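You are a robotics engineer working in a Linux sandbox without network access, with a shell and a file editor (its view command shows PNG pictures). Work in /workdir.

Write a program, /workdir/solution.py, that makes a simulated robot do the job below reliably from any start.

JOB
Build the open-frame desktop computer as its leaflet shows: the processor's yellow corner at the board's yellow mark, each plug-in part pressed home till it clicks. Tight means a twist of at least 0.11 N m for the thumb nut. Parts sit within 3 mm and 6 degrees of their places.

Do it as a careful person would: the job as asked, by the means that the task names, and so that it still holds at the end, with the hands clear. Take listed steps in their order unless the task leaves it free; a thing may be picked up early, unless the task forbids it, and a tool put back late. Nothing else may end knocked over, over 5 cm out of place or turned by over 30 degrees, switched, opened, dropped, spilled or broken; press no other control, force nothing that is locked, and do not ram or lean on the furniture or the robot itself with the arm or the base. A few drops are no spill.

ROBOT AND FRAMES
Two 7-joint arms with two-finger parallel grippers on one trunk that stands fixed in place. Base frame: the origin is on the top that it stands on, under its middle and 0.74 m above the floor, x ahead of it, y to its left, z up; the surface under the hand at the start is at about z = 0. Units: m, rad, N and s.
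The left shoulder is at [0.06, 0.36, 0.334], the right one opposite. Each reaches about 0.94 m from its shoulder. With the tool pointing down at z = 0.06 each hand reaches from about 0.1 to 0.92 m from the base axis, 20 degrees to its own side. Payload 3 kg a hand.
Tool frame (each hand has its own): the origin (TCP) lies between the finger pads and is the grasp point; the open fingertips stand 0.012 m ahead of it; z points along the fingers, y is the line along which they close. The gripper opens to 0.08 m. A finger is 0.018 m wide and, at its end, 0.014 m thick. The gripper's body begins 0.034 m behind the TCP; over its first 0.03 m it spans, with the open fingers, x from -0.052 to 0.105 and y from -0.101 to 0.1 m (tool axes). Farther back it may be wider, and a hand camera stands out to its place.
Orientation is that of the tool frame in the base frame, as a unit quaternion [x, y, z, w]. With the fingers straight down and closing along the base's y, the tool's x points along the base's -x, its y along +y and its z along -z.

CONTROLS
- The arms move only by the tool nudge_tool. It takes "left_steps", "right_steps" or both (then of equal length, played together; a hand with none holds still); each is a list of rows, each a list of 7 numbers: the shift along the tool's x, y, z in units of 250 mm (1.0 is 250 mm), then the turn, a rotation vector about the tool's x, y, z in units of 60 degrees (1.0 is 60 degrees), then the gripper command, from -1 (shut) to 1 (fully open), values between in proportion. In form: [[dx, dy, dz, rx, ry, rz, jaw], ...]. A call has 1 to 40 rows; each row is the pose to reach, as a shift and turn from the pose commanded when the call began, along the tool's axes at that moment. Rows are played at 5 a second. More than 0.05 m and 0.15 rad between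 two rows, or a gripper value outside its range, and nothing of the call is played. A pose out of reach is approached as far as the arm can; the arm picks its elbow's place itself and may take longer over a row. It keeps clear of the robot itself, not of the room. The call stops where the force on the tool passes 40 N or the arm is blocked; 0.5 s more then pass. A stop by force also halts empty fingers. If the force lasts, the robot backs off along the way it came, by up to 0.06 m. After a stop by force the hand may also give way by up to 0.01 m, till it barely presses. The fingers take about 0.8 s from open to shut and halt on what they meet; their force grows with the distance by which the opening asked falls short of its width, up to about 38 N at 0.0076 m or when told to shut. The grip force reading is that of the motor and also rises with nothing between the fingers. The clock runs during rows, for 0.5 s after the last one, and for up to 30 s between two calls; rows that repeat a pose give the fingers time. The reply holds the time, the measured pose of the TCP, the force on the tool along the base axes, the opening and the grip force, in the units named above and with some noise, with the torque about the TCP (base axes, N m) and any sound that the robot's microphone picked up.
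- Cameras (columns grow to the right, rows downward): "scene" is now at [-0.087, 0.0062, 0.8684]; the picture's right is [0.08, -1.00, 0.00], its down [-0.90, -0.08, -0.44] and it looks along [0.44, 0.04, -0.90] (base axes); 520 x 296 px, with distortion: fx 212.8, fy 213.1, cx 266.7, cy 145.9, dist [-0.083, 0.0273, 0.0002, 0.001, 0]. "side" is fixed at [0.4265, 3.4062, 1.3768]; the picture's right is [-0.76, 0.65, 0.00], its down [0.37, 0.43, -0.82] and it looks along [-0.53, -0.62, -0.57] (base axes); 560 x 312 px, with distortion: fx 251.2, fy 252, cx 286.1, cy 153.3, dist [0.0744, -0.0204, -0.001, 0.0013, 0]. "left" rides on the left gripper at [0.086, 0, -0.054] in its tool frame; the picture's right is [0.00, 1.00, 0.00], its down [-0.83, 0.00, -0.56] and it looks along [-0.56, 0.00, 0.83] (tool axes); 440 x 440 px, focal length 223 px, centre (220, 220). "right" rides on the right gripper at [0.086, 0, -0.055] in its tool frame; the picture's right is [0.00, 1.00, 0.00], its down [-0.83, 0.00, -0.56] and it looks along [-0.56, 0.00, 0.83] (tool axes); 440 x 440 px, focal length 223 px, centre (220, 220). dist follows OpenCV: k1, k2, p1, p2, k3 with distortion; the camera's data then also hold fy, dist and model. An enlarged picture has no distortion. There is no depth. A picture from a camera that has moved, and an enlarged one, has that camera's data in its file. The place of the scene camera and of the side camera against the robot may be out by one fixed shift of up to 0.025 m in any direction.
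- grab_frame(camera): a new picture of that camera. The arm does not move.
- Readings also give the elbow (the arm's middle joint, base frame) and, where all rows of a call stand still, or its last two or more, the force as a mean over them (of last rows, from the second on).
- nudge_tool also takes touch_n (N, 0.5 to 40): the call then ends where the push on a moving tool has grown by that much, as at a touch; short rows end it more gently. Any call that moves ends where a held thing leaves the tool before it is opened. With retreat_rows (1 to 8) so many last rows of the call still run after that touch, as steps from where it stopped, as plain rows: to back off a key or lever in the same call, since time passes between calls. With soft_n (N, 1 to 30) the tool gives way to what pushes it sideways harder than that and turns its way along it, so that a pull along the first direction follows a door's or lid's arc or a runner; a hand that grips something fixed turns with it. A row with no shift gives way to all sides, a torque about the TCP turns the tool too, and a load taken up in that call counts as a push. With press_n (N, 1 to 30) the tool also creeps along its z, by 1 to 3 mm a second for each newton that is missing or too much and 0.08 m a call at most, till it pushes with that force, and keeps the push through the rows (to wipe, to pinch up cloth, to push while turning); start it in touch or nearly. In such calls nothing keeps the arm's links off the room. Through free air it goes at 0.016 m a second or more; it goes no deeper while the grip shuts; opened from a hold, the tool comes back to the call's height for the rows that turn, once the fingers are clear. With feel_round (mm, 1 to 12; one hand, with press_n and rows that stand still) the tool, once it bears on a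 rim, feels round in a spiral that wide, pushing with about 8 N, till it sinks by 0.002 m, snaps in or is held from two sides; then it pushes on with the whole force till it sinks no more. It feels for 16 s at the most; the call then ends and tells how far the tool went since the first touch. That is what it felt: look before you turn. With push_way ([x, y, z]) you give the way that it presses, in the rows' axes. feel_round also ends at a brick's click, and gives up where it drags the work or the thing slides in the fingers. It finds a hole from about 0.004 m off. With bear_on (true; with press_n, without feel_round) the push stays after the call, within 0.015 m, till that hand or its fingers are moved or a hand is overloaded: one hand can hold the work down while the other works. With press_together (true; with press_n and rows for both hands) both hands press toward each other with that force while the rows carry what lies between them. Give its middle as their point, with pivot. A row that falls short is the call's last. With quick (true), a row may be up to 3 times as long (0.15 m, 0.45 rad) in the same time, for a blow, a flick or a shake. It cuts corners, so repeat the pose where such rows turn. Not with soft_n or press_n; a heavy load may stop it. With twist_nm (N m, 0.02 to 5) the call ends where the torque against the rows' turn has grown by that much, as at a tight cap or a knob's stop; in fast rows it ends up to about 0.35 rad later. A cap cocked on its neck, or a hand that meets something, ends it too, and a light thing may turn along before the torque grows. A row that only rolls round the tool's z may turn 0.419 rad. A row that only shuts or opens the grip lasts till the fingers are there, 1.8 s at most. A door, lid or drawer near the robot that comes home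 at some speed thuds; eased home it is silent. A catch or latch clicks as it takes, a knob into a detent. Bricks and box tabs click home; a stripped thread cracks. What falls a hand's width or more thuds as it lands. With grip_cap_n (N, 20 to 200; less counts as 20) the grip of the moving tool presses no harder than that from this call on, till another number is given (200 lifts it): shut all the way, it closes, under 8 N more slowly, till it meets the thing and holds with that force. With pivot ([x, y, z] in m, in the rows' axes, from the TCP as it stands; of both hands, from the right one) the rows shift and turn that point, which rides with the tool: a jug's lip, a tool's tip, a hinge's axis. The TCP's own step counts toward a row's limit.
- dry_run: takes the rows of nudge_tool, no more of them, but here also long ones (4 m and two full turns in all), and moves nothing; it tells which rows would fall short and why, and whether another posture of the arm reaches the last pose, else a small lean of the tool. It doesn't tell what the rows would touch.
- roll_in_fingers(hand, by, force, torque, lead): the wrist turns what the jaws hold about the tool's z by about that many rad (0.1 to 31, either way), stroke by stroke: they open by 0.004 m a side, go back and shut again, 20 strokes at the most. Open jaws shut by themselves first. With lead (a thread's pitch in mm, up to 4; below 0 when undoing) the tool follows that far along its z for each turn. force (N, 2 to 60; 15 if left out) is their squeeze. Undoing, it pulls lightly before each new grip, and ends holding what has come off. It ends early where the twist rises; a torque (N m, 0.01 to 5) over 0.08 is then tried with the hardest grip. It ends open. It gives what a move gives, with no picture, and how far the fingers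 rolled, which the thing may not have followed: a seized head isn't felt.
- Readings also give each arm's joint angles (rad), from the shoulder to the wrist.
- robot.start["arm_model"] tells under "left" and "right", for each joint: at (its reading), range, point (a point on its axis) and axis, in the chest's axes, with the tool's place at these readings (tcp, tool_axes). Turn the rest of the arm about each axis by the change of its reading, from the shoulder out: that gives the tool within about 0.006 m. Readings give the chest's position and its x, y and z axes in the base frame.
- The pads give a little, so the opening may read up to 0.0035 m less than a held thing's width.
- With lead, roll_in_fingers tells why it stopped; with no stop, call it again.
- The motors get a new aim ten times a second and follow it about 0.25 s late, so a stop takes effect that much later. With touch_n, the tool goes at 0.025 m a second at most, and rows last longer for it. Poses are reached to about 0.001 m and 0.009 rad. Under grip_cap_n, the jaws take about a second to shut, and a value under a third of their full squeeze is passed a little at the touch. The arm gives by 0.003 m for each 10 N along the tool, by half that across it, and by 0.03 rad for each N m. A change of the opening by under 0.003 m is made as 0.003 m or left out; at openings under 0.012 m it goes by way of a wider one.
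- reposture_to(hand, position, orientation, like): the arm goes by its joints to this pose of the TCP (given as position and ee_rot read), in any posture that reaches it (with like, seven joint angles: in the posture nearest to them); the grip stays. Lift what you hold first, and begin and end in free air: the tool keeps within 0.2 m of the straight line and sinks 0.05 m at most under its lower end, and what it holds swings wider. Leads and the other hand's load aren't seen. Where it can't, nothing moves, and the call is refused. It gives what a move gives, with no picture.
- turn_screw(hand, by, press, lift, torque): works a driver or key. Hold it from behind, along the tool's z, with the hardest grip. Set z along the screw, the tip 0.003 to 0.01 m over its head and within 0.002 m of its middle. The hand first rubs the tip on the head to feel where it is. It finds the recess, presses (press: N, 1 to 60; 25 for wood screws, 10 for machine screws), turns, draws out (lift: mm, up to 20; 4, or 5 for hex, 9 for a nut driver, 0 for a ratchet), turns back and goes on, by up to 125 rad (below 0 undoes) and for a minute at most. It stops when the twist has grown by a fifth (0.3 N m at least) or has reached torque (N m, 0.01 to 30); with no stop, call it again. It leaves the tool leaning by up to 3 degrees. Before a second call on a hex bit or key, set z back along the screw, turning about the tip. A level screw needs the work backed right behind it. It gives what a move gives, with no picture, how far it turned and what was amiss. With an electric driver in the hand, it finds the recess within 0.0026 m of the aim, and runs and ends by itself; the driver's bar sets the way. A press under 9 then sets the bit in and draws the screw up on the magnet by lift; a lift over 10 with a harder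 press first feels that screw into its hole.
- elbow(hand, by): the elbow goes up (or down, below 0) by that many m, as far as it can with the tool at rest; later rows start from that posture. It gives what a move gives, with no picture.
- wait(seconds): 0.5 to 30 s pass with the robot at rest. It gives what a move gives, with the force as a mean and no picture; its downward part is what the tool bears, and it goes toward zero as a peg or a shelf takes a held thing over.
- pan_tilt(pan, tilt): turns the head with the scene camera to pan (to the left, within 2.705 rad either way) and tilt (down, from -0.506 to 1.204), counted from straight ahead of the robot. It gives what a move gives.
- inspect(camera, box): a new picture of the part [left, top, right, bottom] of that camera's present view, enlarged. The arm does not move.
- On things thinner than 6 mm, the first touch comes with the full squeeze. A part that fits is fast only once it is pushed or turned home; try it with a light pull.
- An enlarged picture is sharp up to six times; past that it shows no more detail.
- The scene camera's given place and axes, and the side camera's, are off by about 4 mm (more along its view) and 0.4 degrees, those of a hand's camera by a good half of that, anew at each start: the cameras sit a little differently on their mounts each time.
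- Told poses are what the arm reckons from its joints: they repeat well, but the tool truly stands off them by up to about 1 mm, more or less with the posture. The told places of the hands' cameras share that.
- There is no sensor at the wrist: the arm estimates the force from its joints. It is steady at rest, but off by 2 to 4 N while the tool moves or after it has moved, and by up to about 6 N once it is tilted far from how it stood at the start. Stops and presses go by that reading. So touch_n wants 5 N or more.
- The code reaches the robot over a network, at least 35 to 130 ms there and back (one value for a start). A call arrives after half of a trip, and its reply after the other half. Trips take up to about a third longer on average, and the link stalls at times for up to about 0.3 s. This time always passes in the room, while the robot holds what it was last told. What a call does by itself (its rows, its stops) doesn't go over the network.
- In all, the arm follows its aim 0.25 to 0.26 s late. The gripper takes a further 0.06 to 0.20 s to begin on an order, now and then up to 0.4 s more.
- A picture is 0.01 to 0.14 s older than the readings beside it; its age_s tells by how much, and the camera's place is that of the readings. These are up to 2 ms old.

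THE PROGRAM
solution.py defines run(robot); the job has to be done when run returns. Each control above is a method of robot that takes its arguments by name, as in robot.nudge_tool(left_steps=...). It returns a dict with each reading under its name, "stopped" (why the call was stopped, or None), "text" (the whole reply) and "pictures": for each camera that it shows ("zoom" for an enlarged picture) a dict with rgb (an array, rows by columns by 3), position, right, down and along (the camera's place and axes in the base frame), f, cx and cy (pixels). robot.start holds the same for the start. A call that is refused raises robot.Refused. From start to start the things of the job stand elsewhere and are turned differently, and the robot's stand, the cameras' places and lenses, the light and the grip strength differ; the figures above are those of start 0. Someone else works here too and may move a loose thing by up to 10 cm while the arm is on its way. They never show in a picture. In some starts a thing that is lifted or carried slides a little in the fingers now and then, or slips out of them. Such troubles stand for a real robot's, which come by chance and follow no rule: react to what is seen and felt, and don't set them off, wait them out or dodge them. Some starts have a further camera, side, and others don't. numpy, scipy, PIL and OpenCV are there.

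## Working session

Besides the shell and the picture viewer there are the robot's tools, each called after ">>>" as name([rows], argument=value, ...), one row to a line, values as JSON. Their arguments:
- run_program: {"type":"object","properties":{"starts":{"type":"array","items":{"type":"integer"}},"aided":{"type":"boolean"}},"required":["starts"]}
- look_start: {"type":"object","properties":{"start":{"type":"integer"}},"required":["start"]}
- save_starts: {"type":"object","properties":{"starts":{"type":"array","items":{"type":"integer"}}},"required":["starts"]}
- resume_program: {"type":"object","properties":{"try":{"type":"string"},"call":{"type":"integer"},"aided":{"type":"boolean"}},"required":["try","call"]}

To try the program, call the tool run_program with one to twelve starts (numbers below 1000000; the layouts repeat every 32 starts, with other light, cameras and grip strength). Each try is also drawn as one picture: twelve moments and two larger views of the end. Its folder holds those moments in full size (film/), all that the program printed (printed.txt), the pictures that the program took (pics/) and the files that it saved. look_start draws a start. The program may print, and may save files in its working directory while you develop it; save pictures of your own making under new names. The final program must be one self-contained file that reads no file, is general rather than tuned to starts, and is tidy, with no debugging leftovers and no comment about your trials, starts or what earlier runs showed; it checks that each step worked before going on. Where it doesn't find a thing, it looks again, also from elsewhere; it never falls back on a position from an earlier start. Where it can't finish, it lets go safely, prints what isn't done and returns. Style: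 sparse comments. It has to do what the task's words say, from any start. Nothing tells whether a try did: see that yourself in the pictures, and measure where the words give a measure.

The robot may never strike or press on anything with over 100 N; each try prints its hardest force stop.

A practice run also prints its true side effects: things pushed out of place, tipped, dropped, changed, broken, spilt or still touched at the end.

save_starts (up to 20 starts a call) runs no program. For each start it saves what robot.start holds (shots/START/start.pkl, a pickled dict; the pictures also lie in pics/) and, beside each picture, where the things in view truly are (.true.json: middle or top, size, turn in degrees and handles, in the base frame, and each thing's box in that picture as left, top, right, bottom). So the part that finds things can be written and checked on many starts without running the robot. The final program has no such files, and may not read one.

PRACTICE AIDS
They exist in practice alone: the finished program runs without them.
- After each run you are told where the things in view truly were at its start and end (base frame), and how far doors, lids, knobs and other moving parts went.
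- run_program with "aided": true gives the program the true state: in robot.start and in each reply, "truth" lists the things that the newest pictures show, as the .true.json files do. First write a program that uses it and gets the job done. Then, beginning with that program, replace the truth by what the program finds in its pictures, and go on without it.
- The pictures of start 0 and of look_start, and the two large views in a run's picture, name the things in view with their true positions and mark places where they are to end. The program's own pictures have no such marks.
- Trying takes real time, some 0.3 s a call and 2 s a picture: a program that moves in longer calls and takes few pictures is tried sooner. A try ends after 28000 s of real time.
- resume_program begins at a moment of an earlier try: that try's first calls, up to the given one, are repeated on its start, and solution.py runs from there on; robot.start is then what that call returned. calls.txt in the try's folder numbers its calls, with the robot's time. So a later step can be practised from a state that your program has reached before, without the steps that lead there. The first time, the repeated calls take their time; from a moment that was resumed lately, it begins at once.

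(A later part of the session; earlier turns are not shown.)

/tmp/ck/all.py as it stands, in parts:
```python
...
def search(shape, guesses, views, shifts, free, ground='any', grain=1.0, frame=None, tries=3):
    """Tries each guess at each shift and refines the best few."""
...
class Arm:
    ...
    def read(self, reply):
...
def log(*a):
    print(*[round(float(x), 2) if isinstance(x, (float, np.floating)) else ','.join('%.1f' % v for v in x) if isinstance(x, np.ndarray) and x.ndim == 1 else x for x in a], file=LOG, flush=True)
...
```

```bash
cd /workdir && sed -n '1,23p' runs/053_start135/log.txt | cut -c1-260; grep -n "checkpoint [2-5] " runs/053_start142/log.txt; sed -n '/checkpoint 5 /,/checkpoint 3 /p' runs/053_start142/log.txt | grep -v "^push \|^ *rivals\|option\|REFUSED\|^pinches\|^excess\|^room" | cut -c1-190 > /tmp/s142.txt; wc -l /tmp/s142.txt; head -100 /tmp/s142.txt
```

```text
calibration left -1.0,-2.3,2.6 0.87
calibration left -0.9,-2.3,2.6 0.89
calibration right -1.0,-0.4,-0.7 0.87
calibration right -0.9,-0.4,-0.7 0.87
overview [('frame', np.float64(0.97), array([ 291.35, -128.77,   -0.01,   -0.  ,    0.04,    0.45])), ('main board', np.float64(0.9), array([314.65, 144.19,  23.  ,  -0.  ,   0.  , -93.82])), ('card holder', np.float64(0.99), array([ 305.81, -368.78,   -0.  , 
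survey frame 0.56 295.6,-141.5,0.1,0.0,0.1,0.1 295.6,-140.4,-0.0,-0.0,0.0,0.5
survey main board 0.53 319.6,130.0,23.2,-0.0,-0.0,-94.8 318.9,132.6,23.0,-0.0,0.0,-93.8
survey card holder 0.63 310.9,-379.8,0.1,-0.0,0.0,-90.0 310.0,-380.4,-0.0,-0.0,-0.0,-90.4
found graphics card 1.06 420.2,-603.4,17.0,90.0,0.0,-161.8
found fan 0.88 478.6,-229.9,0.1,0.0,0.0,0.3
found drive 1.05 544.8,-423.1,-0.0,0.0,0.0,6.8
found processor 1.03 484.3,-18.8,0.0,0.0,0.0,-4.1
found thumb nut 1.18 151.9,-0.0,0.0,0.0,0.0,-0.0
found thumb nut 1.17 470.6,214.5,0.0,0.0,0.0,-0.0
found thumb nut 1.17 387.5,373.8,0.0,0.0,0.0,0.0
found spacer 1.12 65.1,90.7,0.0,0.0,0.0,0.0
found spacer 1.11 442.8,93.1,0.0,0.0,0.0,-0.0
found spacer 1.07 104.8,62.8,0.0,0.0,0.0,0.0
found spacer 1.04 186.8,291.4,0.0,0.0,0.0,0.0
found processor block 0.66 472.5,-111.8,0.0,0.0,0.0,-82.2
found power button 0.65 271.4,-376.2,16.0,90.0,0.0,-149.1
found thumb nut 1.15 484.9,136.7,0.0,0.0,0.0,0.0
== checkpoint survey call 142 t 187.4 real 220
506:== checkpoint 5 call 1329 t 2343.7 real 1875
554:== checkpoint 4 call 1399 t 2433.6 real 1983
1178:== checkpoint 3 call 2550 t 4635.5 real 3978
1209:== checkpoint 2 call 2595 t 4688.2 real 4007
375 /tmp/s142.txt
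== checkpoint 5 call 1329 t 2343.7 real 1875
plan memory module 3.88 left grip 0.0,-34.2,31.7,180.0,0.0,-90.0 depth 14 open 22.0 394.5,-136.8,40.8,180.0,0.0,176.9 None
locate memory module 0.62 0.35 429.0,-138.8,7.8,-0.2,0.0,-93.5 moved 0.4,-0.1,-1.4,0.0,0.2,-0.4
locate memory module 0.66 0.31 427.4,-138.6,9.7,-0.2,0.3,-93.5 moved -1.6,0.1,2.0,0.2,0.1,-0.0
width 5.2 for 6.0 N 33.2 -0.5,-0.0,-0.2
regard memory module 0.63 -0.0,-0.0,0.1,-0.2 0.64 0.3,-0.1,1.3,-8.4 
base 0.43 -0.1,0.0,-0.4 352.6,33.0,30.2,-89.1
regard memory module 0.62 0.1,0.0,-0.0,-0.0 0.63 -0.2,0.1,0.1,1.9 
base 0.47 -0.1,-0.3,-0.6 352.5,32.7,29.6,-89.2
regard memory module 0.65 0.1,0.1,-0.0,0.0 0.66 -0.0,0.1,-0.2,2.0 
side look 0.62 359.8,-206.2,168.0,180.0,8.0,-89.2
  base 0.51 -0.1,0.7,0.5
  part 0.7 0.7,-0.0,-0.2,0.1
rise 0.0 depth 13.5
above 0 0 0.5,0.0,8.7,-0.0,0.2,-0.2 cmd -0.0,-0.0
#1364 nudge_tool {'touch_n': 7} z 67.3 F -0.2,2.3,0.7 Mz -0.12 w 5.2 stopped in row 5 (left hand): TOUCH (on line)
lowered 0 0 -0.3,-0.2,4.0,-0.0,-0.3,0.3 1.8
pushed 0.4,0.1,3.5
above 1.3 0 -0.5,-1.0,8.2,0.1,0.1,0.3 cmd 0.0,-1.3
#1371 nudge_tool {'touch_n': 7} z 63.8 F -0.1,3.0,-0.8 Mz -0.07 w 5.2 stopped in row 7 (left hand): TOUCH (on line)
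lowered 1.3 0 1.2,-0.8,0.6,0.2,0.1,-0.2 -0.8
pushed 1.8,-0.8,-0.5
#1391 nudge_tool {'touch_n': 6} z 78.4 F -1.6,1.8,1.6 Mz -0.13 w 0.0 stopped in row 7 (left hand): TOUCH (on line)
#1397 nudge_tool {} z 76.8 F -2.6,4.1,18.8 Mz -0.1 w 0.0 heard: snap
pressed -0.46 1
== checkpoint 4 call 1399 t 2433.6 real 1983
plan memory module 9.62 right grip 0.0,0.0,42.4,180.0,0.0,-90.0 depth 3.3 open 22.0 426.6,-176.6,51.5,180.0,0.0,176.9 None
locate memory module 0.69 0.23 424.6,-176.6,9.7,0.3,0.1,-93.0 moved -2.0,0.0,0.6,0.0,-0.3,0.0
locate memory module 0.55 0.21 425.1,-176.3,9.0,0.6,-0.0,-93.3 moved 0.4,0.3,-0.6,-0.1,-0.3,-0.2
width 4.9 for 6.0 N 34.2 -0.4,0.2,0.0
regard memory module 0.6 -0.0,-0.2,-0.5,0.3 0.6 0.1,-0.2,-1.1,0.9 
base 0.44 0.9,-0.4,0.7 352.7,32.2,30.3,-88.4
regard memory module 0.68 -0.1,0.0,-0.3,0.6 0.68 -0.1,-0.0,-0.5,0.8 
base 0.42 -0.7,-0.0,-0.3 352.1,32.2,29.9,-88.6
regard memory module 0.67 -0.3,-0.0,-0.1,0.4 0.67 -0.2,-0.0,-0.3,0.5 
side look 0.47 352.9,180.3,168.3,180.0,8.0,91.3
  base 0.54 0.4,0.9,-0.2
  part 0.48 0.2,0.0,-0.8,-0.2
rise 3.8 depth 5.0
TOPPLE memory module
LOST memory module 357.4,-23.7,31.9,0.1,-0.0,-88.6
leads memory module 4.3,359.5,-14.4,41.2,7.1 1.7,378.2,-12.6,39.5,1.7 0.1,540.5,-118.2,30.6,8.7 0.0,288.6,-214.5,33.1,0.0 0.0,616.6,219.5,88.8,0.0
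FOUND memory module 0.85 358.8,-17.8,28.3,0.5,-15.0,-89.2 358.6,-13.4,44.7
plan memory module 13.35 right grip 0.0,-45.6,42.4,180.0,0.0,-90.0 depth 3.3 open 22.0 312.7,-7.6,68.8,-165.0,0.5,-179.1 None
locate memory module 0.65 0.2 358.7,-19.6,28.9,0.3,-16.7,-89.2 moved -0.0,-1.3,0.5,-1.7,0.3,-0.0
locate memory module 0.56 0.2 357.4,-19.1,30.2,-0.6,-17.1,-89.4 moved -1.1,0.7,1.3,-0.4,0.8,-0.4
#1480 nudge_tool {} z 72.2 F -0.4,6.3,0.8 Mz 0.1 w 5.8 heard: pop
width 5.8 for 6.0 N 33.4 -0.1,1.9,-1.7
regard memory module 0.46 -0.5,-0.2,-0.0,0.2 0.58 0.3,-0.4,-1.2,-1.1 SLID
base 0.45 0.5,-3.2,-0.1 352.0,29.0,29.8,-88.1
regard memory module 0.55 0.1,0.2,-0.1,0.1 0.55 0.2,0.2,-0.2,0.1 
base 0.46 -0.1,0.2,-0.3 352.1,29.2,29.6,-88.2
regard memory module 0.6 0.2,0.1,-0.1,0.0 0.6 0.2,0.1,-0.2,0.0 
side look 0.5 350.9,177.2,168.0,180.0,8.0,91.9
  base 0.52 1.0,0.4,-0.1
  part 0.68 0.3,0.0,1.2,-0.9
rise 3.8 depth 2.0
above 0 0 -1.7,1.2,11.7,0.4,0.4,0.2 cmd 0.0,0.0
lowered 0 0 0.7,-0.4,2.6,-0.2,-0.3,-0.0 -6.0
base 0.42 0.1,0.1,-0.3 352.0,29.3,29.3,-88.0
locate memory module 0.35 0.31 357.5,-29.9,28.6,0.0,-0.0,-88.3 moved -0.4,-3.4,-2.7,-0.0,0.0,-0.3
LOST memory module 357.9,-26.5,31.3,0.1,-0.0,-88.0
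FOUND memory module 0.92 359.0,-7.1,33.9,2.1,61.9,-86.8 359.2,-22.1,41.9
plan memory module 8.79 left grip -5.3,6.8,36.9,120.0,-0.2,90.3 depth 14.49 open 12.0 366.1,-36.9,56.1,-178.2,-1.3,1.3 None
locate memory module 0.56 0.28 359.0,-7.2,33.6,3.2,60.7,-86.1 moved -0.2,0.1,0.0,-1.1,-0.6,-0.3
locate memory module 0.49 0.33 358.8,-7.1,33.5,2.1,60.7,-87.0 moved -0.1,0.0,-0.1,-0.0,0.5,0.1
#1537 nudge_tool {'touch_n': 7} z 75.8 F -0.7,0.9,1.6 Mz -0.16 w 11.9 stopped in row 7 (left hand): TOUCH (on line)
MISSED 0.8,1.2,-19.5,0.1,-0.2,0.2
plan memory module 8.62 right grip -4.6,-9.1,36.6,-121.5,-2.3,-89.9 depth 15.38 open 12.69 349.9,-37.0,55.2,177.8,0.0,-176.8 None
locate memory module 0.61 0.23 360.7,-6.3,31.7,2.9,46.7,-86.2 moved 1.7,3.3,1.5,-13.9,-1.3,0.2
#1549 reposture_to {} z 104.6 F -0.8,-0.9,0.8 Mz -0.04 w 50.2 stopped (right hand): the force on the tool passed its limit at 40 N (the readings are from after the stop); the commanded pose 
glide failed right 350.6,-23.3,92.4,-168.2,0.5,-176.6 False
plan memory module 8.3 left grip -2.1,-40.4,42.5,166.8,12.6,89.7 depth 11.28 open 15.58 320.1,-37.0,60.9,-146.0,6.8,10.7 None
locate memory module 0.74 0.09 350.4,-3.5,28.2,-0.3,43.4,-88.2 moved -9.8,3.5,-2.8,-3.5,2.1,0.2
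locate memory module 0.6 0.33 351.7,-4.5,28.8,-3.0,42.5,-88.9 moved 1.9,-0.8,0.7,-1.0,2.0,1.2
plan memory module 12.79 left grip 0.0,-34.2,42.4,180.0,0.0,-90.0 depth 3.3 open 12 320.3,-34.9,61.3,137.5,-2.2,-176.8 None
locate memory module 0.74 0.35 357.6,-14.6,26.1,-2.4,41.1,-88.5 moved 5.8,-9.8,-2.3,-1.4,-0.5,-0.1
locate memory module 0.66 0.3 358.4,-14.0,25.4,-0.7,41.0,-88.3 moved 0.4,0.6,-0.7,0.0,-1.2,-0.8
plan memory module 6.86 left grip -1.2,43.5,35.0,165.1,-3.0,90.5 depth 18.04 open 17.16 403.0,-34.4,52.2,-153.8,-2.0,0.6 None
locate memory module 0.6 0.19 358.6,-14.5,24.4,0.8,40.2,-88.2 moved -0.3,-0.3,-0.8,-0.8,-1.2,-0.9
locate memory module 0.41 0.32 358.7,-16.7,23.2,0.7,35.7,-88.2 moved 0.1,-1.2,-0.5,-4.4,-0.1,0.1
#1582 nudge_tool {'touch_n': 7} z 71.1 F -1.2,3.4,2.3 Mz -0.33 w 17.1 stopped in row 8 (left hand): TOUCH (on line)
MISSED 0.5,1.2,-20.1,0.2,-0.2,-0.1
plan memory module 6.62 right grip -0.2,36.6,34.0,166.8,2.3,92.3 depth 18.95 open 18.64 395.5,-35.5,51.3,-157.5,-0.0,4.6 None
locate memory module 0.56 0.53 358.4,-15.7,23.4,0.8,36.1,-88.0 moved -0.3,1.0,0.1,0.4,-0.0,0.2
locate memory module 0.41 0.52 358.2,-15.6,23.5,0.5,36.6,-88.0 moved -0.1,-0.0,0.0,0.4,0.2,0.1
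#1596 nudge_tool {'touch_n': 7} z 70.1 F -0.9,0.6,2.0 Mz -0.01 w 18.3 stopped in row 7 (right hand): TOUCH (on line)
MISSED 0.4,-0.2,-20.5,0.2,0.2,-0.3
plan memory module 6.41 left grip -2.3,-40.5,41.4,-164.5,-9.5,-86.1 depth 12.02 open 16.72 318.2,-39.7,57.8,158.9,-4.9,-169.5 None
locate memory module 0.56 0.29 358.4,-15.0,23.8,-0.9,38.2,-88.6 moved 0.5,0.3,0.1,1.6,1.2,0.2
locate memory module 0.49 0.41 358.3,-13.4,26.1,-0.9,42.4,-88.7 moved -0.1,0.6,1.5,4.2,0.1,-0.1
#1610 nudge_tool {'touch_n': 7} z 69.3 F -0.2,3.2,2.5 Mz -0.13 w 17.1 stopped in row 7 (left hand): TOUCH (on line)
MISSED -0.3,-0.3,-12.2,0.1,-0.2,-0.0
plan memory module 10.67 right grip -3.6,53.8,38.5,-155.1,11.4,-81.4 depth 15.58 open 18.51 413.3,-34.9,56.3,161.4,13.5,-179.6 None
locate memory module 0.56 0.29 360.8,-11.6,21.7,4.6,43.0,-86.4 moved 1.3,1.7,-4.6,0.8,-4.0,-1.5
locate memory module 0.56 0.34 358.0,-11.4,27.7,-0.4,47.5,-88.4 moved -1.7,-0.7,5.1,4.3,3.7,1.6
#1627 nudge_tool {'touch_n': 7} z 70.7 F 0.3,0.7,0.4 Mz -0.2 w 18.3 stopped in row 6 (right hand): TOUCH (on line)
MISSED 0.2,-0.7,-16.8,-0.1,-0.2,-0.2
plan memory module 10.47 right grip -3.4,-40.0,40.7,-156.7,-25.0,-88.3 depth 14.22 open 17.98 319.1,-40.3,57.8,153.4,-15.6,-158.1 None
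locate memory module 0.59 0.26 358.8,-10.4,27.9,2.2,49.4,-87.3 moved 0.3,0.6,-0.2,2.0,-1.6,-0.8
```

```bash
cd /workdir && cat dev/p4_hand.py | sed -n 1,60p
```

```text
# ---------------------------------------------------------------- one arm with its hand and camera

# Stretches of a pad's outline: both ends and the way out of the pad.
PAD_EDGES = np.array([((8.8, 2.5, 9.3), (8.8, 8, 9.3), (0, 0, 1)), ((8.8, 9.5, 7.5), (8.8, 9.5, -3), (0, 1, 0)),
                      ((-8, 2.5, -6.2), (-8, 7, -6.2), (0, 0, -1)), ((-0.6, 8.1, -6.2), (-6.6, 8.1, -6.2), (0, 1, 0))])


@functools.lru_cache(None)
def hand_shape(opening):
    camera, stalk = [(93, -49), (71, -62), (85, -85), (108, -70)], [(20, -88), (25, -102), (75, -66), (82, -80)]
    solids = [box(-21, 21, -101, 101, -125, -34, 'finger'), box(-52, -20, -17, 17, -82, -45, 'finger')]
    solids += [Solid([(x, y, z) for x, z in side for y in (-16, 16)], 'finger') for side in (camera, stalk)]
    outline = [(9, 0, 12), (9, 14, 12), (9, 0, -5), (10.5, 25, -22), (10.5, 25, -34), (10.5, 11, -34)]
    solids += [Solid([(a * x, side * (opening / 2 + y), z) for x, y, z in outline for a in (-1, 1)], 'finger')
               for side in (-1, 1)]
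    return Shape(solids, step=4)


@functools.lru_cache(None)
def finger_shape(opening):
    return Shape(hand_shape(opening).solids[-2:], step=4)


def clearance(shape, T, things):
    """How far the shape at pose T keeps off these (shape, pose) pairs, counted up to 6 mm."""
    least, back = 6.0, inv(T)
    middles = apply(back, [S[:3, :3] @ other.middle + S[:3, 3] for other, S in things])
    for apart, (other, S) in zip(shape.distance(middles), things):
        if apart < other.radius + least:
            corners = apply(inv(S) @ T, shape.points)
            low, high = corners.min(0) - least, corners.max(0) + least
            if (low < other.middle + other.half).all() and (high > other.middle - other.half).all():
                edges = apply(back @ S, other.edges[:, other.edges[2] > low[2]].T)
                least = min(least, other.distance(corners).min(), shape.distance(edges).min(initial=least))
    return least


def camera_pose(picture):
    T = pose(*(1000 * np.array(picture['position'])))
    T[:3, :3] = Rotation.from_matrix(np.c_[picture['right'], picture['down'], picture['along']]).as_matrix()
    return T


def pad_shift(view, tool, opening):
    """How far the dark finger pads seem to stand off their place, in the tool's axes, and how well they showed."""
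    ends = np.array([(edge + np.outer((1, 1, 0), (0, opening / 2, 0))) * (1, side, 1)
                     for edge in PAD_EDGES for side in (-1, 1)])
    a, b, out = (view.project(apply(tool, P)) for P in (ends[:, 0], ends[:, 1], ends[:, 0] + ends[:, 2]))
    across = unit(b - a) @ np.array([[0.0, 1.0], [-1.0, 0.0]])
    across = (across * np.sign((across * (out - a)).sum(1, keepdims=True)))[:, None]
    points, best = np.linspace(ends[:, 0], ends[:, 1], 8), np.zeros(3)
    for span, grain, step in (10, 0.8, 3.0), (1.6, 0.2, 1.2), (0.4, 0.05, 1.0):
        shifts = best + grid((span, span, 1.4 * span), grain) @ MOUNT[:3, :3].T
        uv = view.project(apply(tool, points[:, :, None] + shifts))
        inner, outer = (view.sample(uv + k * step * across, 0.7 * step)[..., 0] for k in (-1, 1))
        rise = (np.exp(outer) - np.exp(inner)).mean(0)
        if step > 2:
            scores = (np.clip(outer - inner, -0.4, 0.6) - 0.3 * inner).mean((0, 1))
        else:
            scores = (rise / (np.abs(rise).max(1, keepdims=True) + 2)).mean(0)
```

```bash
cd /workdir && grep -n "FOUND\|LOST\|MAKE\|PUT DOWN\|pressed\|heard" /tmp/s142.txt | sed -n 1,80p | cut -c1-170; tail -42 /tmp/s142.txt
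```

```text
24:#1397 nudge_tool {} z 76.8 F -2.6,4.1,18.8 Mz -0.1 w 0.0 heard: snap
25:pressed -0.46 1
41:LOST memory module 357.4,-23.7,31.9,0.1,-0.0,-88.6
43:FOUND memory module 0.85 358.8,-17.8,28.3,0.5,-15.0,-89.2 358.6,-13.4,44.7
47:#1480 nudge_tool {} z 72.2 F -0.4,6.3,0.8 Mz 0.1 w 5.8 heard: pop
62:LOST memory module 357.9,-26.5,31.3,0.1,-0.0,-88.0
63:FOUND memory module 0.92 359.0,-7.1,33.9,2.1,61.9,-86.8 359.2,-22.1,41.9
104:MAKE ROOM graphics card
110:PUT DOWN graphics card
112:LOST graphics card 510.6,423.3,26.0,98.2,0.2,26.3
114:FOUND graphics card 0.82 512.9,418.6,16.3,89.9,-0.1,28.6 544.1,395.7,8.9
158:MAKE ROOM power button
171:PUT DOWN power button
173:LOST power button 460.5,240.1,1.0,0.3,-0.2,-30.3
175:FOUND power button 0.85 461.4,240.8,0.1,0.0,0.0,-120.7 461.4,240.8,12.8
188:LOST memory module 358.9,-11.7,28.9,0.8,47.8,-87.9
189:FOUND memory module 1.11 358.5,-11.3,26.2,0.7,46.7,-87.8 358.7,-23.6,37.8
235:MAKE ROOM power module
241:PUT DOWN power module
243:LOST power module 380.3,-439.8,-0.3,-0.2,-0.1,56.9
244:FOUND power module 0.91 380.5,-439.9,-0.2,-0.5,0.2,57.1 380.4,-439.7,19.8
255:LOST memory module 358.0,-11.5,28.3,0.8,47.1,-88.0
256:FOUND memory module 1.07 358.6,-11.5,27.1,0.9,45.8,-87.8 358.8,-23.7,38.9
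271:PUT DOWN memory module
273:LOST memory module 369.7,506.0,1.6,0.5,47.6,-27.9
274:FOUND memory module 1.17 365.7,508.3,3.5,25.0,90.0,0.0 381.1,501.1,3.5
301:pressed -1.03 0
303:pressed -1.33 0
307:LOST memory module 367.5,-33.4,29.7,-0.0,-0.1,-87.9
309:FOUND memory module 1.01 363.6,-11.3,27.1,0.8,45.5,-87.9 363.8,-23.4,39.0
345:PUT DOWN memory module
347:LOST memory module 513.8,-49.3,4.7,1.3,47.7,-57.7
348:FOUND memory module 1.12 510.0,-49.1,3.6,61.7,90.0,0.0 518.0,-64.1,3.6
373:#2548 nudge_tool {} z 77.1 F -6.1,5.3,19.6 Mz -0.13 w 0.0 heard: snap
374:pressed 0.25 1
locate memory module 0.63 0.22 361.4,-11.6,28.5,-1.2,46.5,-88.9 moved 0.1,0.4,-0.1,0.3,1.1,0.3
locate memory module 0.57 0.15 361.3,-11.7,28.7,-1.2,46.5,-88.8 moved -0.1,-0.1,0.2,-0.0,0.0,0.1
#2423 nudge_tool {'touch_n': 7} z 67.7 F -2.2,2.4,1.2 Mz -0.23 w 15.7 stopped in row 8 (left hand): TOUCH (on line)
MISSED -0.2,-0.1,-7.4,-0.2,-0.1,-0.1
plan memory module 11.33 right grip -2.4,-20.2,36.2,135.3,-0.8,91.1 depth 16.91 open 13.33 342.4,-37.0,55.7,-178.2,-0.6,2.2 None
locate memory module 0.64 0.3 358.9,-9.9,26.6,0.6,49.5,-87.6 moved -2.6,1.1,-2.8,3.1,-1.2,-0.1
locate memory module 0.52 0.21 360.3,-11.2,25.7,-1.0,45.0,-88.8 moved 1.6,-0.3,0.0,-4.6,1.0,-0.0
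plan memory module 12.87 right grip -3.6,-42.2,42.0,-156.2,9.1,-90.2 depth 11.35 open 15.59 319.5,-39.7,58.4,158.5,5.6,175.3 None
locate memory module 0.64 0.21 361.9,-11.2,28.0,0.8,47.7,-88.0 moved 1.2,-0.6,1.8,2.7,-1.2,-0.5
locate memory module 0.51 0.14 361.8,-10.9,28.3,1.2,48.0,-87.7 moved -0.1,0.3,0.3,0.3,-0.2,0.1
width 6.4 for 6.59 N 33.7 -0.4,1.7,-0.9
PUT DOWN memory module
#2456 nudge_tool {'touch_n': 6} z 39.1 F 0.6,-1.3,-0.3 Mz 0.0 w 4.9 stopped in row 8 (right hand): TOUCH (on line)
LOST memory module 513.8,-49.3,4.7,1.3,47.7,-57.7
FOUND memory module 1.12 510.0,-49.1,3.6,61.7,90.0,0.0 518.0,-64.1,3.6
plan memory module 16.9 right grip -9.3,0.0,17.0,-90.0,0.0,-90.0 depth 5.7 open 50.0 518.0,-64.1,12.9,180.0,0.0,-151.7 0.0,-45.6,42.4,180.0,0.0,-90.0
locate memory module 0.7 0.41 509.9,-49.2,2.0,-64.9,89.6,-126.6 moved -0.1,-0.1,-1.5,-0.3,0.2,0.1
locate memory module 0.63 0.46 509.7,-49.3,3.0,-61.5,89.4,-123.1 moved -0.2,-0.1,1.0,-0.2,0.1,-0.0
width 32.8 for 34.0 N 33.9 -0.2,-0.3,-0.6
regard memory module 0.66 0.1,-0.1,0.4,-0.8 0.67 -0.1,-0.1,0.8,-1.0 
meetings 1.2,1.3,1.4,1.4,1.4,1.6,1.8,1.9,2.0,2.1,2.1,2.3,2.4,2.5,2.5,2.6,2.6,3.4,3.4,3.5,3.6,3.9,4.4,5.0,5.2,5.8,6.5,7.1
regard memory module 0.69 -0.2,0.1,-0.0,0.1 0.71 -1.3,0.1,0.2,0.3 
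locate memory module 0.61 0.27 451.5,0.6,327.9,-36.9,17.8,116.4 moved 1.2,-0.3,1.5,-0.5,-0.6,-0.6
width 4.9 for 6.0 N 33.6 0.2,-0.6,-0.3
regard memory module 0.78 -0.5,0.0,0.0,0.0 0.78 -0.2,0.1,0.4,-0.3 
base 0.42 -0.2,0.6,0.2 352.2,30.0,29.7,-88.3
regard memory module 0.72 0.4,0.0,-0.0,-0.1 0.72 0.4,0.0,0.1,-0.1 
base 0.44 -0.1,-0.3,0.0 352.1,29.6,29.7,-88.3
regard memory module 0.73 0.2,0.2,-0.2,0.0 0.73 0.2,0.2,-0.2,0.1 
side look 0.73 366.5,-300.1,218.1,180.0,8.0,-88.2
  base 0.41 -0.3,0.7,0.3
  part 0.69 -0.2,-0.0,0.2,-0.3
rise 3.8 depth 3.0
above 0 0 -0.2,-0.4,7.9,-0.2,0.2,-0.1 cmd -0.0,0.0
lowered 0 0 0.3,0.7,4.4,0.3,-0.1,0.2 0.3
base 0.42 0.4,-0.2,-0.6 352.6,29.5,29.1,-88.4
locate memory module 0.78 0.21 358.5,-27.2,32.2,0.3,-0.0,-88.2 moved 0.3,-0.8,1.1,0.0,-0.3,0.2
sits 0.9,0.3,1.1,0.3,0.0,0.2
#2542 nudge_tool {'touch_n': 6} z 78.3 F -2.0,3.1,-0.2 Mz -0.16 w 0.0 stopped in row 7 (left hand): TOUCH (on line)
#2548 nudge_tool {} z 77.1 F -6.1,5.3,19.6 Mz -0.13 w 0.0 heard: snap
pressed 0.25 1
== checkpoint 3 call 2550 t 4635.5 real 3978
```

```bash
cd /workdir && cat dev/p5_bench.py
```

```text
# ---------------------------------------------------------------- what is where

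# How many there are of each loose part, and the score with which one usually shows.
LOOSE = {CARD: (1, 0.8), FAN: (1, 0.9), DRIVE: (1, 1.0), PAD: (1, 0.8), PROCESSOR: (1, 1.05), SINK: (1, 0.95),
         BUTTON: (1, 0.8), NUT: (4, 1.15), SPACER: (4, 1.15)}


class Thing:
    """A part at a pose; it rides with the thing or arm that it is `on`."""

    def __init__(self, part, T, on=None):
        self.part, self.local, self.on = part, T, on
        self.fitted, self.doubtful, self.origin = False, False, T

    @property
    def T(self):
        return self.local if self.on is None else self.on.T @ self.local

    @property
    def middle(self):
        return apply(self.T, self.part.shape.middle)

    @property
    def points(self):
        return apply(self.T, self.part.shape.points)

    def put(self, T, on):
        self.local, self.on = rigid(T if on is None else inv(on.T) @ T), on


class Bench:
    def __init__(self, robot):
        self.robot, self.things, self.room, self.clicks, self.sweeps = robot, [], [], 0, 0
        self.refused, self.barren = [], []  # tool poses that came to nothing; places where a part only seemed to be
        self.arms = [Arm(robot, side, self) for side in ('left', 'right')]
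        self.arms[0].other, self.arms[1].other = self.arms[::-1]
        self.bounds = np.array([(-120.0, -760.0), (760.0, 760.0)])
        self.frame = self.board = self.holder = None
        self.footing = self.add(FOOTING, pose())

    def add(self, part, T, on=None):
        self.things.append(Thing(part, T, on))
        return self.things[-1]

    def all(self, part):
        return [thing for thing in self.things if thing.part is part]

    def standing(self, *but):
        return [(thing.part.shape, thing.T) for thing in self.things
                if thing not in but and not isinstance(thing.on, Arm)]

    def walls(self):
        return [(Shape([box(*np.outer(half, (-1, 1)).ravel(), 'any')], 1e4), T) for T, half in self.room]

    def boxes(self):
        return [(T @ pose(*shape.middle), shape.half) for shape, T in self.standing()
                if shape not in (LEAFLET.shape, FOOTING.shape)]

    def dress(self, views, *but):
        """Tells the views what stands in them, leaving out what is to be looked for."""
        for view in views:
            moving = [pair for key, pair in view.moving.items() if key not in but]
            view.others = self.standing(*but, *view.moving) + moving
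        return views

    def laden(self, base, views, loose=False):
        """The shape of a thing with the fitted, or also the loose, parts on it. The views then leave these out."""
        riders = [thing for thing in self.things if thing.on is base and (thing.fitted or loose)]
        self.dress(views, base, *riders)
        return Shape(base.part.shape.solids + [s.moved(t.local) for t in riders for s in t.part.shape.solids], 1.5)

    def use(self, arm):
        if not arm.other.held:
            arm.other.park()

    # ---- the first look round

    def head_view(self, frame):
        picture = self.robot.inspect(camera='scene', box=frame)['pictures']['zoom']
        return View(picture, camera_pose(picture))

    def overview(self):
        """The head camera gives the walls and the three big things."""
        self.room = [(pose(1200, 0, 0), np.array([560, 2000, 2000])), (pose(0, -1020, 0), np.array([2000, 500, 2000]))]
        for arm in self.arms:
            arm.calibrate()
        for pan, tilt in (0, 1.05), (0.12, 0.95), (-0.12, 1.15):
            self.robot.pan_tilt(pan=pan, tilt=tilt)
            close, wide = self.head_view([105, 70, 415, 246]), self.head_view([40, 0, 480, 250])
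            found = {part: self.big_thing(part, close) for part in (FRAME, BOARD, STOCKED)}
            leaflet = search(LEAFLET.shape, [pose(540, 0, 0, rz=-90)], [wide], grid((160, 260, 0), 6),
                             (8, 8, 15, 0.5, 0.5, 1), 'any', 6)
            log('overview', [(p.name, round(s, 2), show(T)) for p, (s, T) in found.items()], leaflet.score, show(leaflet.T))  #dbg
            if min(score for score, _ in found.values()) > 0.35 and leaflet.score > 0.45:
                break
        else:
            raise Trouble('the frame, the board, the card holder or the leaflet was not found')
        wide.others = [(LEAFLET.shape, leaflet.T)]
        mat = search(MAT.shape, [shifted(leaflet.T, 180)], [wide], grid((60, 60, 0), 6),
                     (8, 8, 15, 0.1, 0.1, 0.5), 'any', 6)
        self.frame, self.board = self.add(FRAME, found[FRAME][1]), self.add(BOARD, found[BOARD][1])
        self.holder = self.add(HOLDER, found[STOCKED][1])
        for part, T in IN_HOLDER:
            self.add(part, T, self.holder)
        self.leaflet = self.add(LEAFLET, pose(*leaflet.T[:2, 3], rz=-90))
        self.mat = pose(*mat.T[:2, 3])
        self.furnish()

    def big_thing(self, part, view):
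        sight = Sight(view)
        T = TopView(sight, 5, self.bounds).matches(part, pose(), 1)[0][1]
        T[2, 3] = BOARD_ON_STAND if part is BOARD else 0
        fits = [refine(part.shape, T @ pose(rz=turn), [view], (8, 8, 0.1, 0.1, 0.1, 3), 'table', reach=(6, 4, 3, 2))
                for turn in (0, 90, 180, 270)]
        return max(((fit.score + 0.5 * sight.painted(part.shape, fit.T)[0], fit.T) for fit in fits),
                   key=lambda pair: pair[0])

    def furnish(self):
        """The walls stand behind the leaflet and along the mat's right edge; the bench's far left is taken."""
        foot, y = self.leaflet.T[0, 3], self.mat[1, 3]
        self.room = [(pose(foot + 675, 0, 0), np.array([500, 2000, 2000])),
                     (pose(0, y - 1122, 0), np.array([2000, 500, 2000])),
                     (pose(0, y + 1120, 0), np.array([2000, 500, 200])),
                     (pose(*self.leaflet.T[:2, 3], ry=27) @ pose(60, 0, 148), np.array([62, 212, 152]))]
        self.bounds = np.array([(-60, y - 630), (foot + 180, y + 610)])

    def shift_all(self, x, y):
        for thing in self.frame, self.board, self.holder, self.leaflet:
            thing.put(shifted(thing.T, x, y), None)
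        self.mat = shifted(self.mat, x, y)
        self.furnish()

    def sweep(self):
        """Pictures from above that cover the bench, each time from other places."""
        (x0, y0), (x1, y1) = self.bounds
        views, phase, self.sweeps = [], self.sweeps, self.sweeps + 1
        for arm in self.arms:
            self.use(arm)
            side = np.sign(arm.home[1, 3])
            rows = [y for y in np.linspace(y0 + 150, y1 - 150, 5 + phase % 2) if y * side > 0]
            for k, y in enumerate(sorted(rows, key=abs)):
                for x in np.linspace(x0 + 170, x1 - 230, 2 + phase % 2)[::1 if k % 2 else -1]:
                    for pull in 0.4, 0.6, 0.8:
                        eye = (x + pull * (340 - x), y + pull * (250 * side - y), 470 - 40 * (phase % 3))
                        if arm.go(hand_looking(eye, (x, y, 0), 25 * (phase % 3 and (-1) ** phase))):
                            views.append(arm.look(2.0))
                            break
        return views

    def look_down(self, place, height=430.0, span=200.0, turn=0.0, aside=(0, 0)):
        """A picture from above that takes in `span` round the place."""
        stretch = {arm: abs(norm(arm.chain.points[0, :2] - place[:2]) - 400) for arm in self.arms}
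        for arm in sorted(self.arms, key=lambda arm: (bool(arm.held), stretch[arm])):
            self.use(arm)
            for pull in 0.1, 0.35, 0.6, 0.85:
                eye = np.r_[(1 - pull) * place[:2] + pull * np.array([340, 0.55 * arm.home[1, 3]]) + aside, height]
                if arm.go(hand_looking(eye, place, turn)):
                    return [arm.look(np.clip(0.98 * norm(eye - place) / span, 1, 6))]
        return []

    def survey(self):
        views = self.dress(self.look_down(self.frame.middle), self.frame)
        fit = search(FRAME.shape, [self.frame.T], views, grid((39, 39, 0), 3), (5, 5, 0.1, 0.05, 0.05, 2), 'table', 3)
        if fit.score > 0.4:
            self.shift_all(*(fit.T[:2, 3] - self.frame.T[:2, 3]))
        views = self.sweep()
        for thing in self.frame, self.board, self.holder:
            shape = self.laden(thing, views, loose=True)
            fit = search(shape, [thing.T], views, grid((15, 15, 0), 3), (5, 5, 0.1, 0.05, 0.05, 2), 'table', 3)
            log('survey', thing.part.name, round(fit.score, 2), show(fit.T), show(thing.T))  #dbg
            thing.put(fit.T, None)
        self.add(REST, shifted(self.board.T, z=-self.board.T[2, 3]))
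        leads = {part: [] for part in LOOSE}
        for phase, share in enumerate((0.82, 0.78, 0.66)):
            if self.missing():
                self.gather(self.sweep() if phase else views, leads, share)
        for pad, processor in zip(self.all(PAD), self.all(PROCESSOR)):
            if PAD.shape.distance(apply(inv(pad.T), [(*processor.middle[:2], 7)]))[0] < 6:
                processor.put(shifted(processor.T, z=14 - processor.T[2, 3]), None)

    def missing(self):
        return [part for part, (count, _) in LOOSE.items() if len(self.all(part)) < count]

    def gather(self, views, leads, share):
        """Adds the loose parts that show with that share of their usual score, the big ones first."""
        tops = [TopView(Sight(view), 2, self.bounds) for view in self.dress(views)]
        for part in self.missing():
            leads[part] += [lead for top in tops for lead in spot(top, part, part.rests)]
            for score, T in sorted(leads[part], key=lambda lead: -lead[0]):
                middle = apply(T, part.shape.middle)
                if score > share * LOOSE[part][1] and part in self.missing() and self.vacant(part, middle):
                    self.add(part, T)
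                    log('found', part.name, round(score, 2), show(T))  #dbg

    def vacant(self, part, middle):
        for thing in self.things:
            if thing.part.body is not None and thing.part is not BOARD and {thing.part, part} != {PAD, PROCESSOR}:
                above = apply(inv(thing.T), (*middle[:2], thing.middle[2]))
                if (np.abs(above - thing.part.shape.middle) < thing.part.shape.half + 3).all():
                    return False
        return not self.on_leaflet(middle)

    def on_leaflet(self, place):
        return place[0] > self.leaflet.T[0, 3] - 2 and abs(place[1] - self.leaflet.T[1, 3]) < 212

    # ---- looking again

    def look_round(self, place, span):
        height = place[2] + np.clip(1.5 * span, 230, 430)
        asides = [0.4 * height * pose(rz=turn)[:2, 0] for turn in (60, 180, 300)]
        return self.dress([view for aside in asides for view in self.look_down(place, height, span, 0, aside)])

    def likely(self, part, T):
        middle = apply(T, part.shape.middle)
        on_robot = FOOTING.shape.distance(middle[None])[0] < 0.8 * part.shape.half.min() + 8 * (part is BUTTON)
        off_bench = (np.abs(middle[:2] - self.bounds.mean(0)) > np.ptp(self.bounds, axis=0) / 2 + 10).any()
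        if off_bench or self.on_leaflet(middle) or on_robot and part in DRAB:
            return 0.0
        return 0.8 ** (on_robot + sum(norm(middle - place) < 20 for place in self.barren))

    def leads(self, relief, views, part):
        """The few likeliest poses of a missing part: by its outline if it has little colour, and by its paints."""
        found, traces = [], [Trace(view, part) for view in views]
        if part in DRAB or part is PROCESSOR:
            for top in [TopView(Sight(view), 2.5, self.bounds) for view in views]:
                found += [(2 * score - 1, T) for score, T in spot(top, part, ANY_WAY)]
        found += [settle(relief, traces, part, place, part.radius / 2 + 8, 400)[0]
                  for place in traces_on(relief, traces, part)]
        found = [(score * self.likely(part, T) ** 3, T) for score, T in found]
        found.sort(key=lambda lead: -lead[0])
        log('leads', part.name, *[np.r_[10 * score, apply(T, part.shape.middle), tilt_of(T)] for score, T in found[:6]])  #dbg
        return [T for score, T in found if score > max(0.1, 0.4 * found[0][0])]

    def seek(self, part, place=None, hints=()):
        """Looks for a missing part: at the poses `hints`, round the place where it was last, then everywhere."""
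        relief, tried, leads = Relief(self.standing(), self.bounds), [], list(hints)
        for look in range(0 if place is not None else 3, 6):
            if look:
                views = self.look_round(np.r_[place[:2], 20], 50 + 120 * look) if look < 3 else self.dress(self.sweep())
                dump('seek', self.robot, views, part.shape, pose(), pose())  #dbg
                leads = self.leads(relief, views, part)
            middles, count = [apply(T, part.shape.middle) for T in leads], len(tried)
            for middle in middles:
                if len(tried) < count + 3 and all(norm(middle - other) > 15 for _, _, other in tried):
                    views = self.look_round(middle, part.radius + 55)
                    guesses = [T for T, other in zip(leads, middles) if norm(middle - other) < 25][:4]
                    score, T = pin_down(relief, views, part, middle, guesses)
                    tried.append((score and score * self.likely(part, T), T, middle if look else middle + 99))
                    dump('pin', self.robot, views, part.shape, np.array(guesses), tried[-1][1])  #dbg
                    if tried[-1][0] > 0.8:
                        break
            score, T, _ = max(tried, key=lambda option: option[0], default=(0, None, None))
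            if score > 0.8 - 0.15 * min(look, 1) - 0.03 * look:
                log('FOUND', part.name, score, show(T), apply(T, part.shape.middle))  #dbg
                thing = self.add(part, T @ overturned(part) if part.turns == 0 and T[2, 2] < 0 else T)
                thing.doubtful = score < 0.9
                return thing
        raise Trouble(f'the {part.name} was not found')

    def find_base(self, base):
        """Looks for the frame, the board or the holder when it is not where it was; tells how far it has moved."""
        for arm in self.arms:
            arm.park()
        for turn in 0, 50, -50:
            views = self.look_down(base.middle, 430, 260, turn)
            shape = self.laden(base, views, loose=True)
            guesses = [turned(base.T, base.middle, rz=angle) for angle in range(-30, 31, 3)]
            fit = search(shape, guesses, views, grid((112, 112, 0), 4), (5, 5, 0.1, 0, 0, 2), 'table', 4)
            log('find base', fit.score, show(fit.T))  #dbg
            if fit.score > 0.3:
                moved = sum(gap(base.T, fit.T))
                base.put(fit.T, base.on)
                return moved
        raise Trouble(f'the {base.part.name} was not found')
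```

```bash
cd /workdir && python3 - <<'E'
import glob,re,collections
rows=collections.defaultdict(list)
for f in sorted(glob.glob('runs/0[345]*_start*/log.txt')):
    s=int(re.search(r'start(\d+)',f).group(1)); t=open(f).read()
    t=t.split('== checkpoint')[0]
    if 'found ' not in t: continue
    def g(n):
        m=re.search(r'found %s ([\d.]+) ([-\d.]+),([-\d.]+)'%n,t); return '%s@%.0f,%.0f'%(m.group(1),float(m.group(2)),float(m.group(3))) if m else None
    rows[s%32].append((f[5:8],s,g('processor block'),g('processor'),g('heat sink')))
for k in sorted(rows):
    print(k)
    for r in rows[k][-5:]: print('   ',*r)
E
```

```text
0
    033 0 1.15@532,167 1.1@531,296 1.0@541,82
    034 32 1.16@530,172 1.04@529,299 0.92@540,83
    042 32 1.15@530,172 1.11@529,301 0.82@540,84
    045 64 1.11@532,172 1.07@530,301 0.9@542,85
    049 96 1.19@531,170 1.1@528,299 0.95@540,84
1
    038 1 1.11@531,20 1.05@509,147 1.02@530,-75
    040 1 None None None
    041 1 1.12@531,20 1.07@509,147 0.98@529,-77
    045 65 1.08@532,20 1.04@510,149 1.01@531,-77
    053 129 1.06@532,22 1.05@509,150 0.93@531,-72
2
    042 34 1.08@530,21 1.13@483,129 1.07@496,-149
    046 66 1.08@533,21 1.11@486,129 1.08@499,-148
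    049 98 1.1@530,19 1.06@484,128 0.99@496,-150
    051 130 1.12@532,20 1.11@484,128 1.06@498,-150
    052 130 1.13@532,19 1.1@484,127 1.04@497,-150
3
    036 3 1.15@480,120 1.03@437,289 0.83@475,35
    038 3 1.16@480,120 1.04@437,289 0.85@473,37
    041 3 1.17@480,121 1.01@437,288 0.81@475,36
    045 67 1.1@482,121 1.07@440,290 0.82@476,41
    053 131 1.11@482,120 0.87@439,288 0.89@476,39
4
    033 4 1.11@531,20 1.06@511,113 0.97@501,-61
    042 36 1.11@532,22 1.05@512,115 0.92@509,-59
    046 68 1.13@533,21 1.07@509,111 1.01@503,-62
    049 100 1.11@530,20 1.01@510,116 0.82@508,-59
5
    033 5 1.15@532,120 1.06@538,168 0.9@537,42
    042 37 1.13@532,118 1.07@539,168 0.88@538,36
    043 37 None None None
    045 69 1.13@531,118 1.07@538,167 0.89@537,36
    053 133 1.13@535,119 1.01@541,168 0.81@540,37
6
    036 6 1.03@517,64 1.07@518,103 0.93@528,-76
    038 6 1.01@515,66 1.06@519,102 0.94@529,-76
    041 6 1.02@518,64 1.06@519,102 0.94@528,-76
    046 70 1.03@517,66 0.95@520,105 0.96@531,-75
    049 102 1.0@516,66 0.91@519,104 0.9@531,-78
7
    036 7 0.68@477,-38 1.06@484,-20 None
    038 7 0.69@476,-38 1.03@483,-20 1.0@475,-124
    045 71 0.69@478,-37 1.11@484,-19 1.08@475,-124
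    046 103 0.71@478,-35 1.08@486,-19 1.04@477,-124
    053 135 0.66@472,-112 1.03@484,-19 None
8
    038 8 1.12@532,19 1.11@484,134 0.97@488,-72
    041 8 1.15@532,19 1.09@485,134 0.98@488,-72
    049 104 1.09@531,22 0.99@485,137 0.92@488,-73
    051 136 1.11@531,20 1.06@484,136 1.0@488,-73
    052 136 1.12@531,20 1.07@484,135 0.92@487,-72
9
    036 9 1.1@533,20 1.08@498,115 0.95@538,-80
    038 9 1.09@534,21 1.1@498,115 0.99@536,-77
    041 9 1.09@534,21 1.1@499,115 0.98@537,-77
    045 73 1.11@532,21 1.07@500,115 0.93@534,-77
    053 137 1.11@530,19 1.09@495,114 1.03@534,-78
10
    036 10 1.08@531,119 1.03@478,208 0.86@534,33
    042 42 1.16@530,120 1.01@476,210 0.88@532,34
    046 74 1.1@532,120 1.02@478,209 0.87@533,35
11
    036 11 1.11@531,19 None 0.84@546,-65
    038 11 1.12@532,19 1.1@457,198 0.89@541,-64
    045 75 1.14@531,20 1.16@458,198 0.97@541,-64
    053 139 1.13@529,20 0.9@457,199 0.88@539,-63
12
    042 44 0.79@421,-2 1.01@410,-14 0.89@460,340
    046 76 0.79@422,3 0.92@410,-13 0.96@462,339
    049 108 0.79@422,-1 0.86@410,-14 0.89@464,345
    051 140 0.77@422,1 0.96@410,-14 0.82@458,345
    052 140 0.78@422,1 0.95@411,-14 0.83@460,346
13
    036 13 1.06@483,75 0.93@413,184 0.81@492,-15
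    038 13 1.05@483,75 0.94@412,184 0.81@492,-12
    041 13 1.08@482,75 0.94@412,184 0.81@490,-17
    045 77 1.14@479,72 1.06@415,177 0.94@492,-17
    053 141 1.16@484,68 1.04@412,182 0.9@489,-17
14
    036 14 1.09@519,144 1.04@507,184 0.84@599,356
    042 46 1.04@520,146 1.0@508,185 0.76@599,361
    046 78 0.99@521,145 1.04@507,183 0.87@600,360
    049 110 1.09@518,146 0.99@506,186 0.76@599,363
    053 142 1.1@520,146 1.01@508,185 0.79@599,359
15
    042 47 1.11@531,120 1.09@531,185 0.87@510,-23
    046 79 1.13@529,120 1.1@529,184 0.94@508,-22
    049 111 1.1@534,118 1.08@533,183 0.89@512,-25
    051 143 1.13@530,120 1.12@530,185 0.98@509,-23
    052 143 1.11@530,120 1.14@530,185 1.0@509,-22
```

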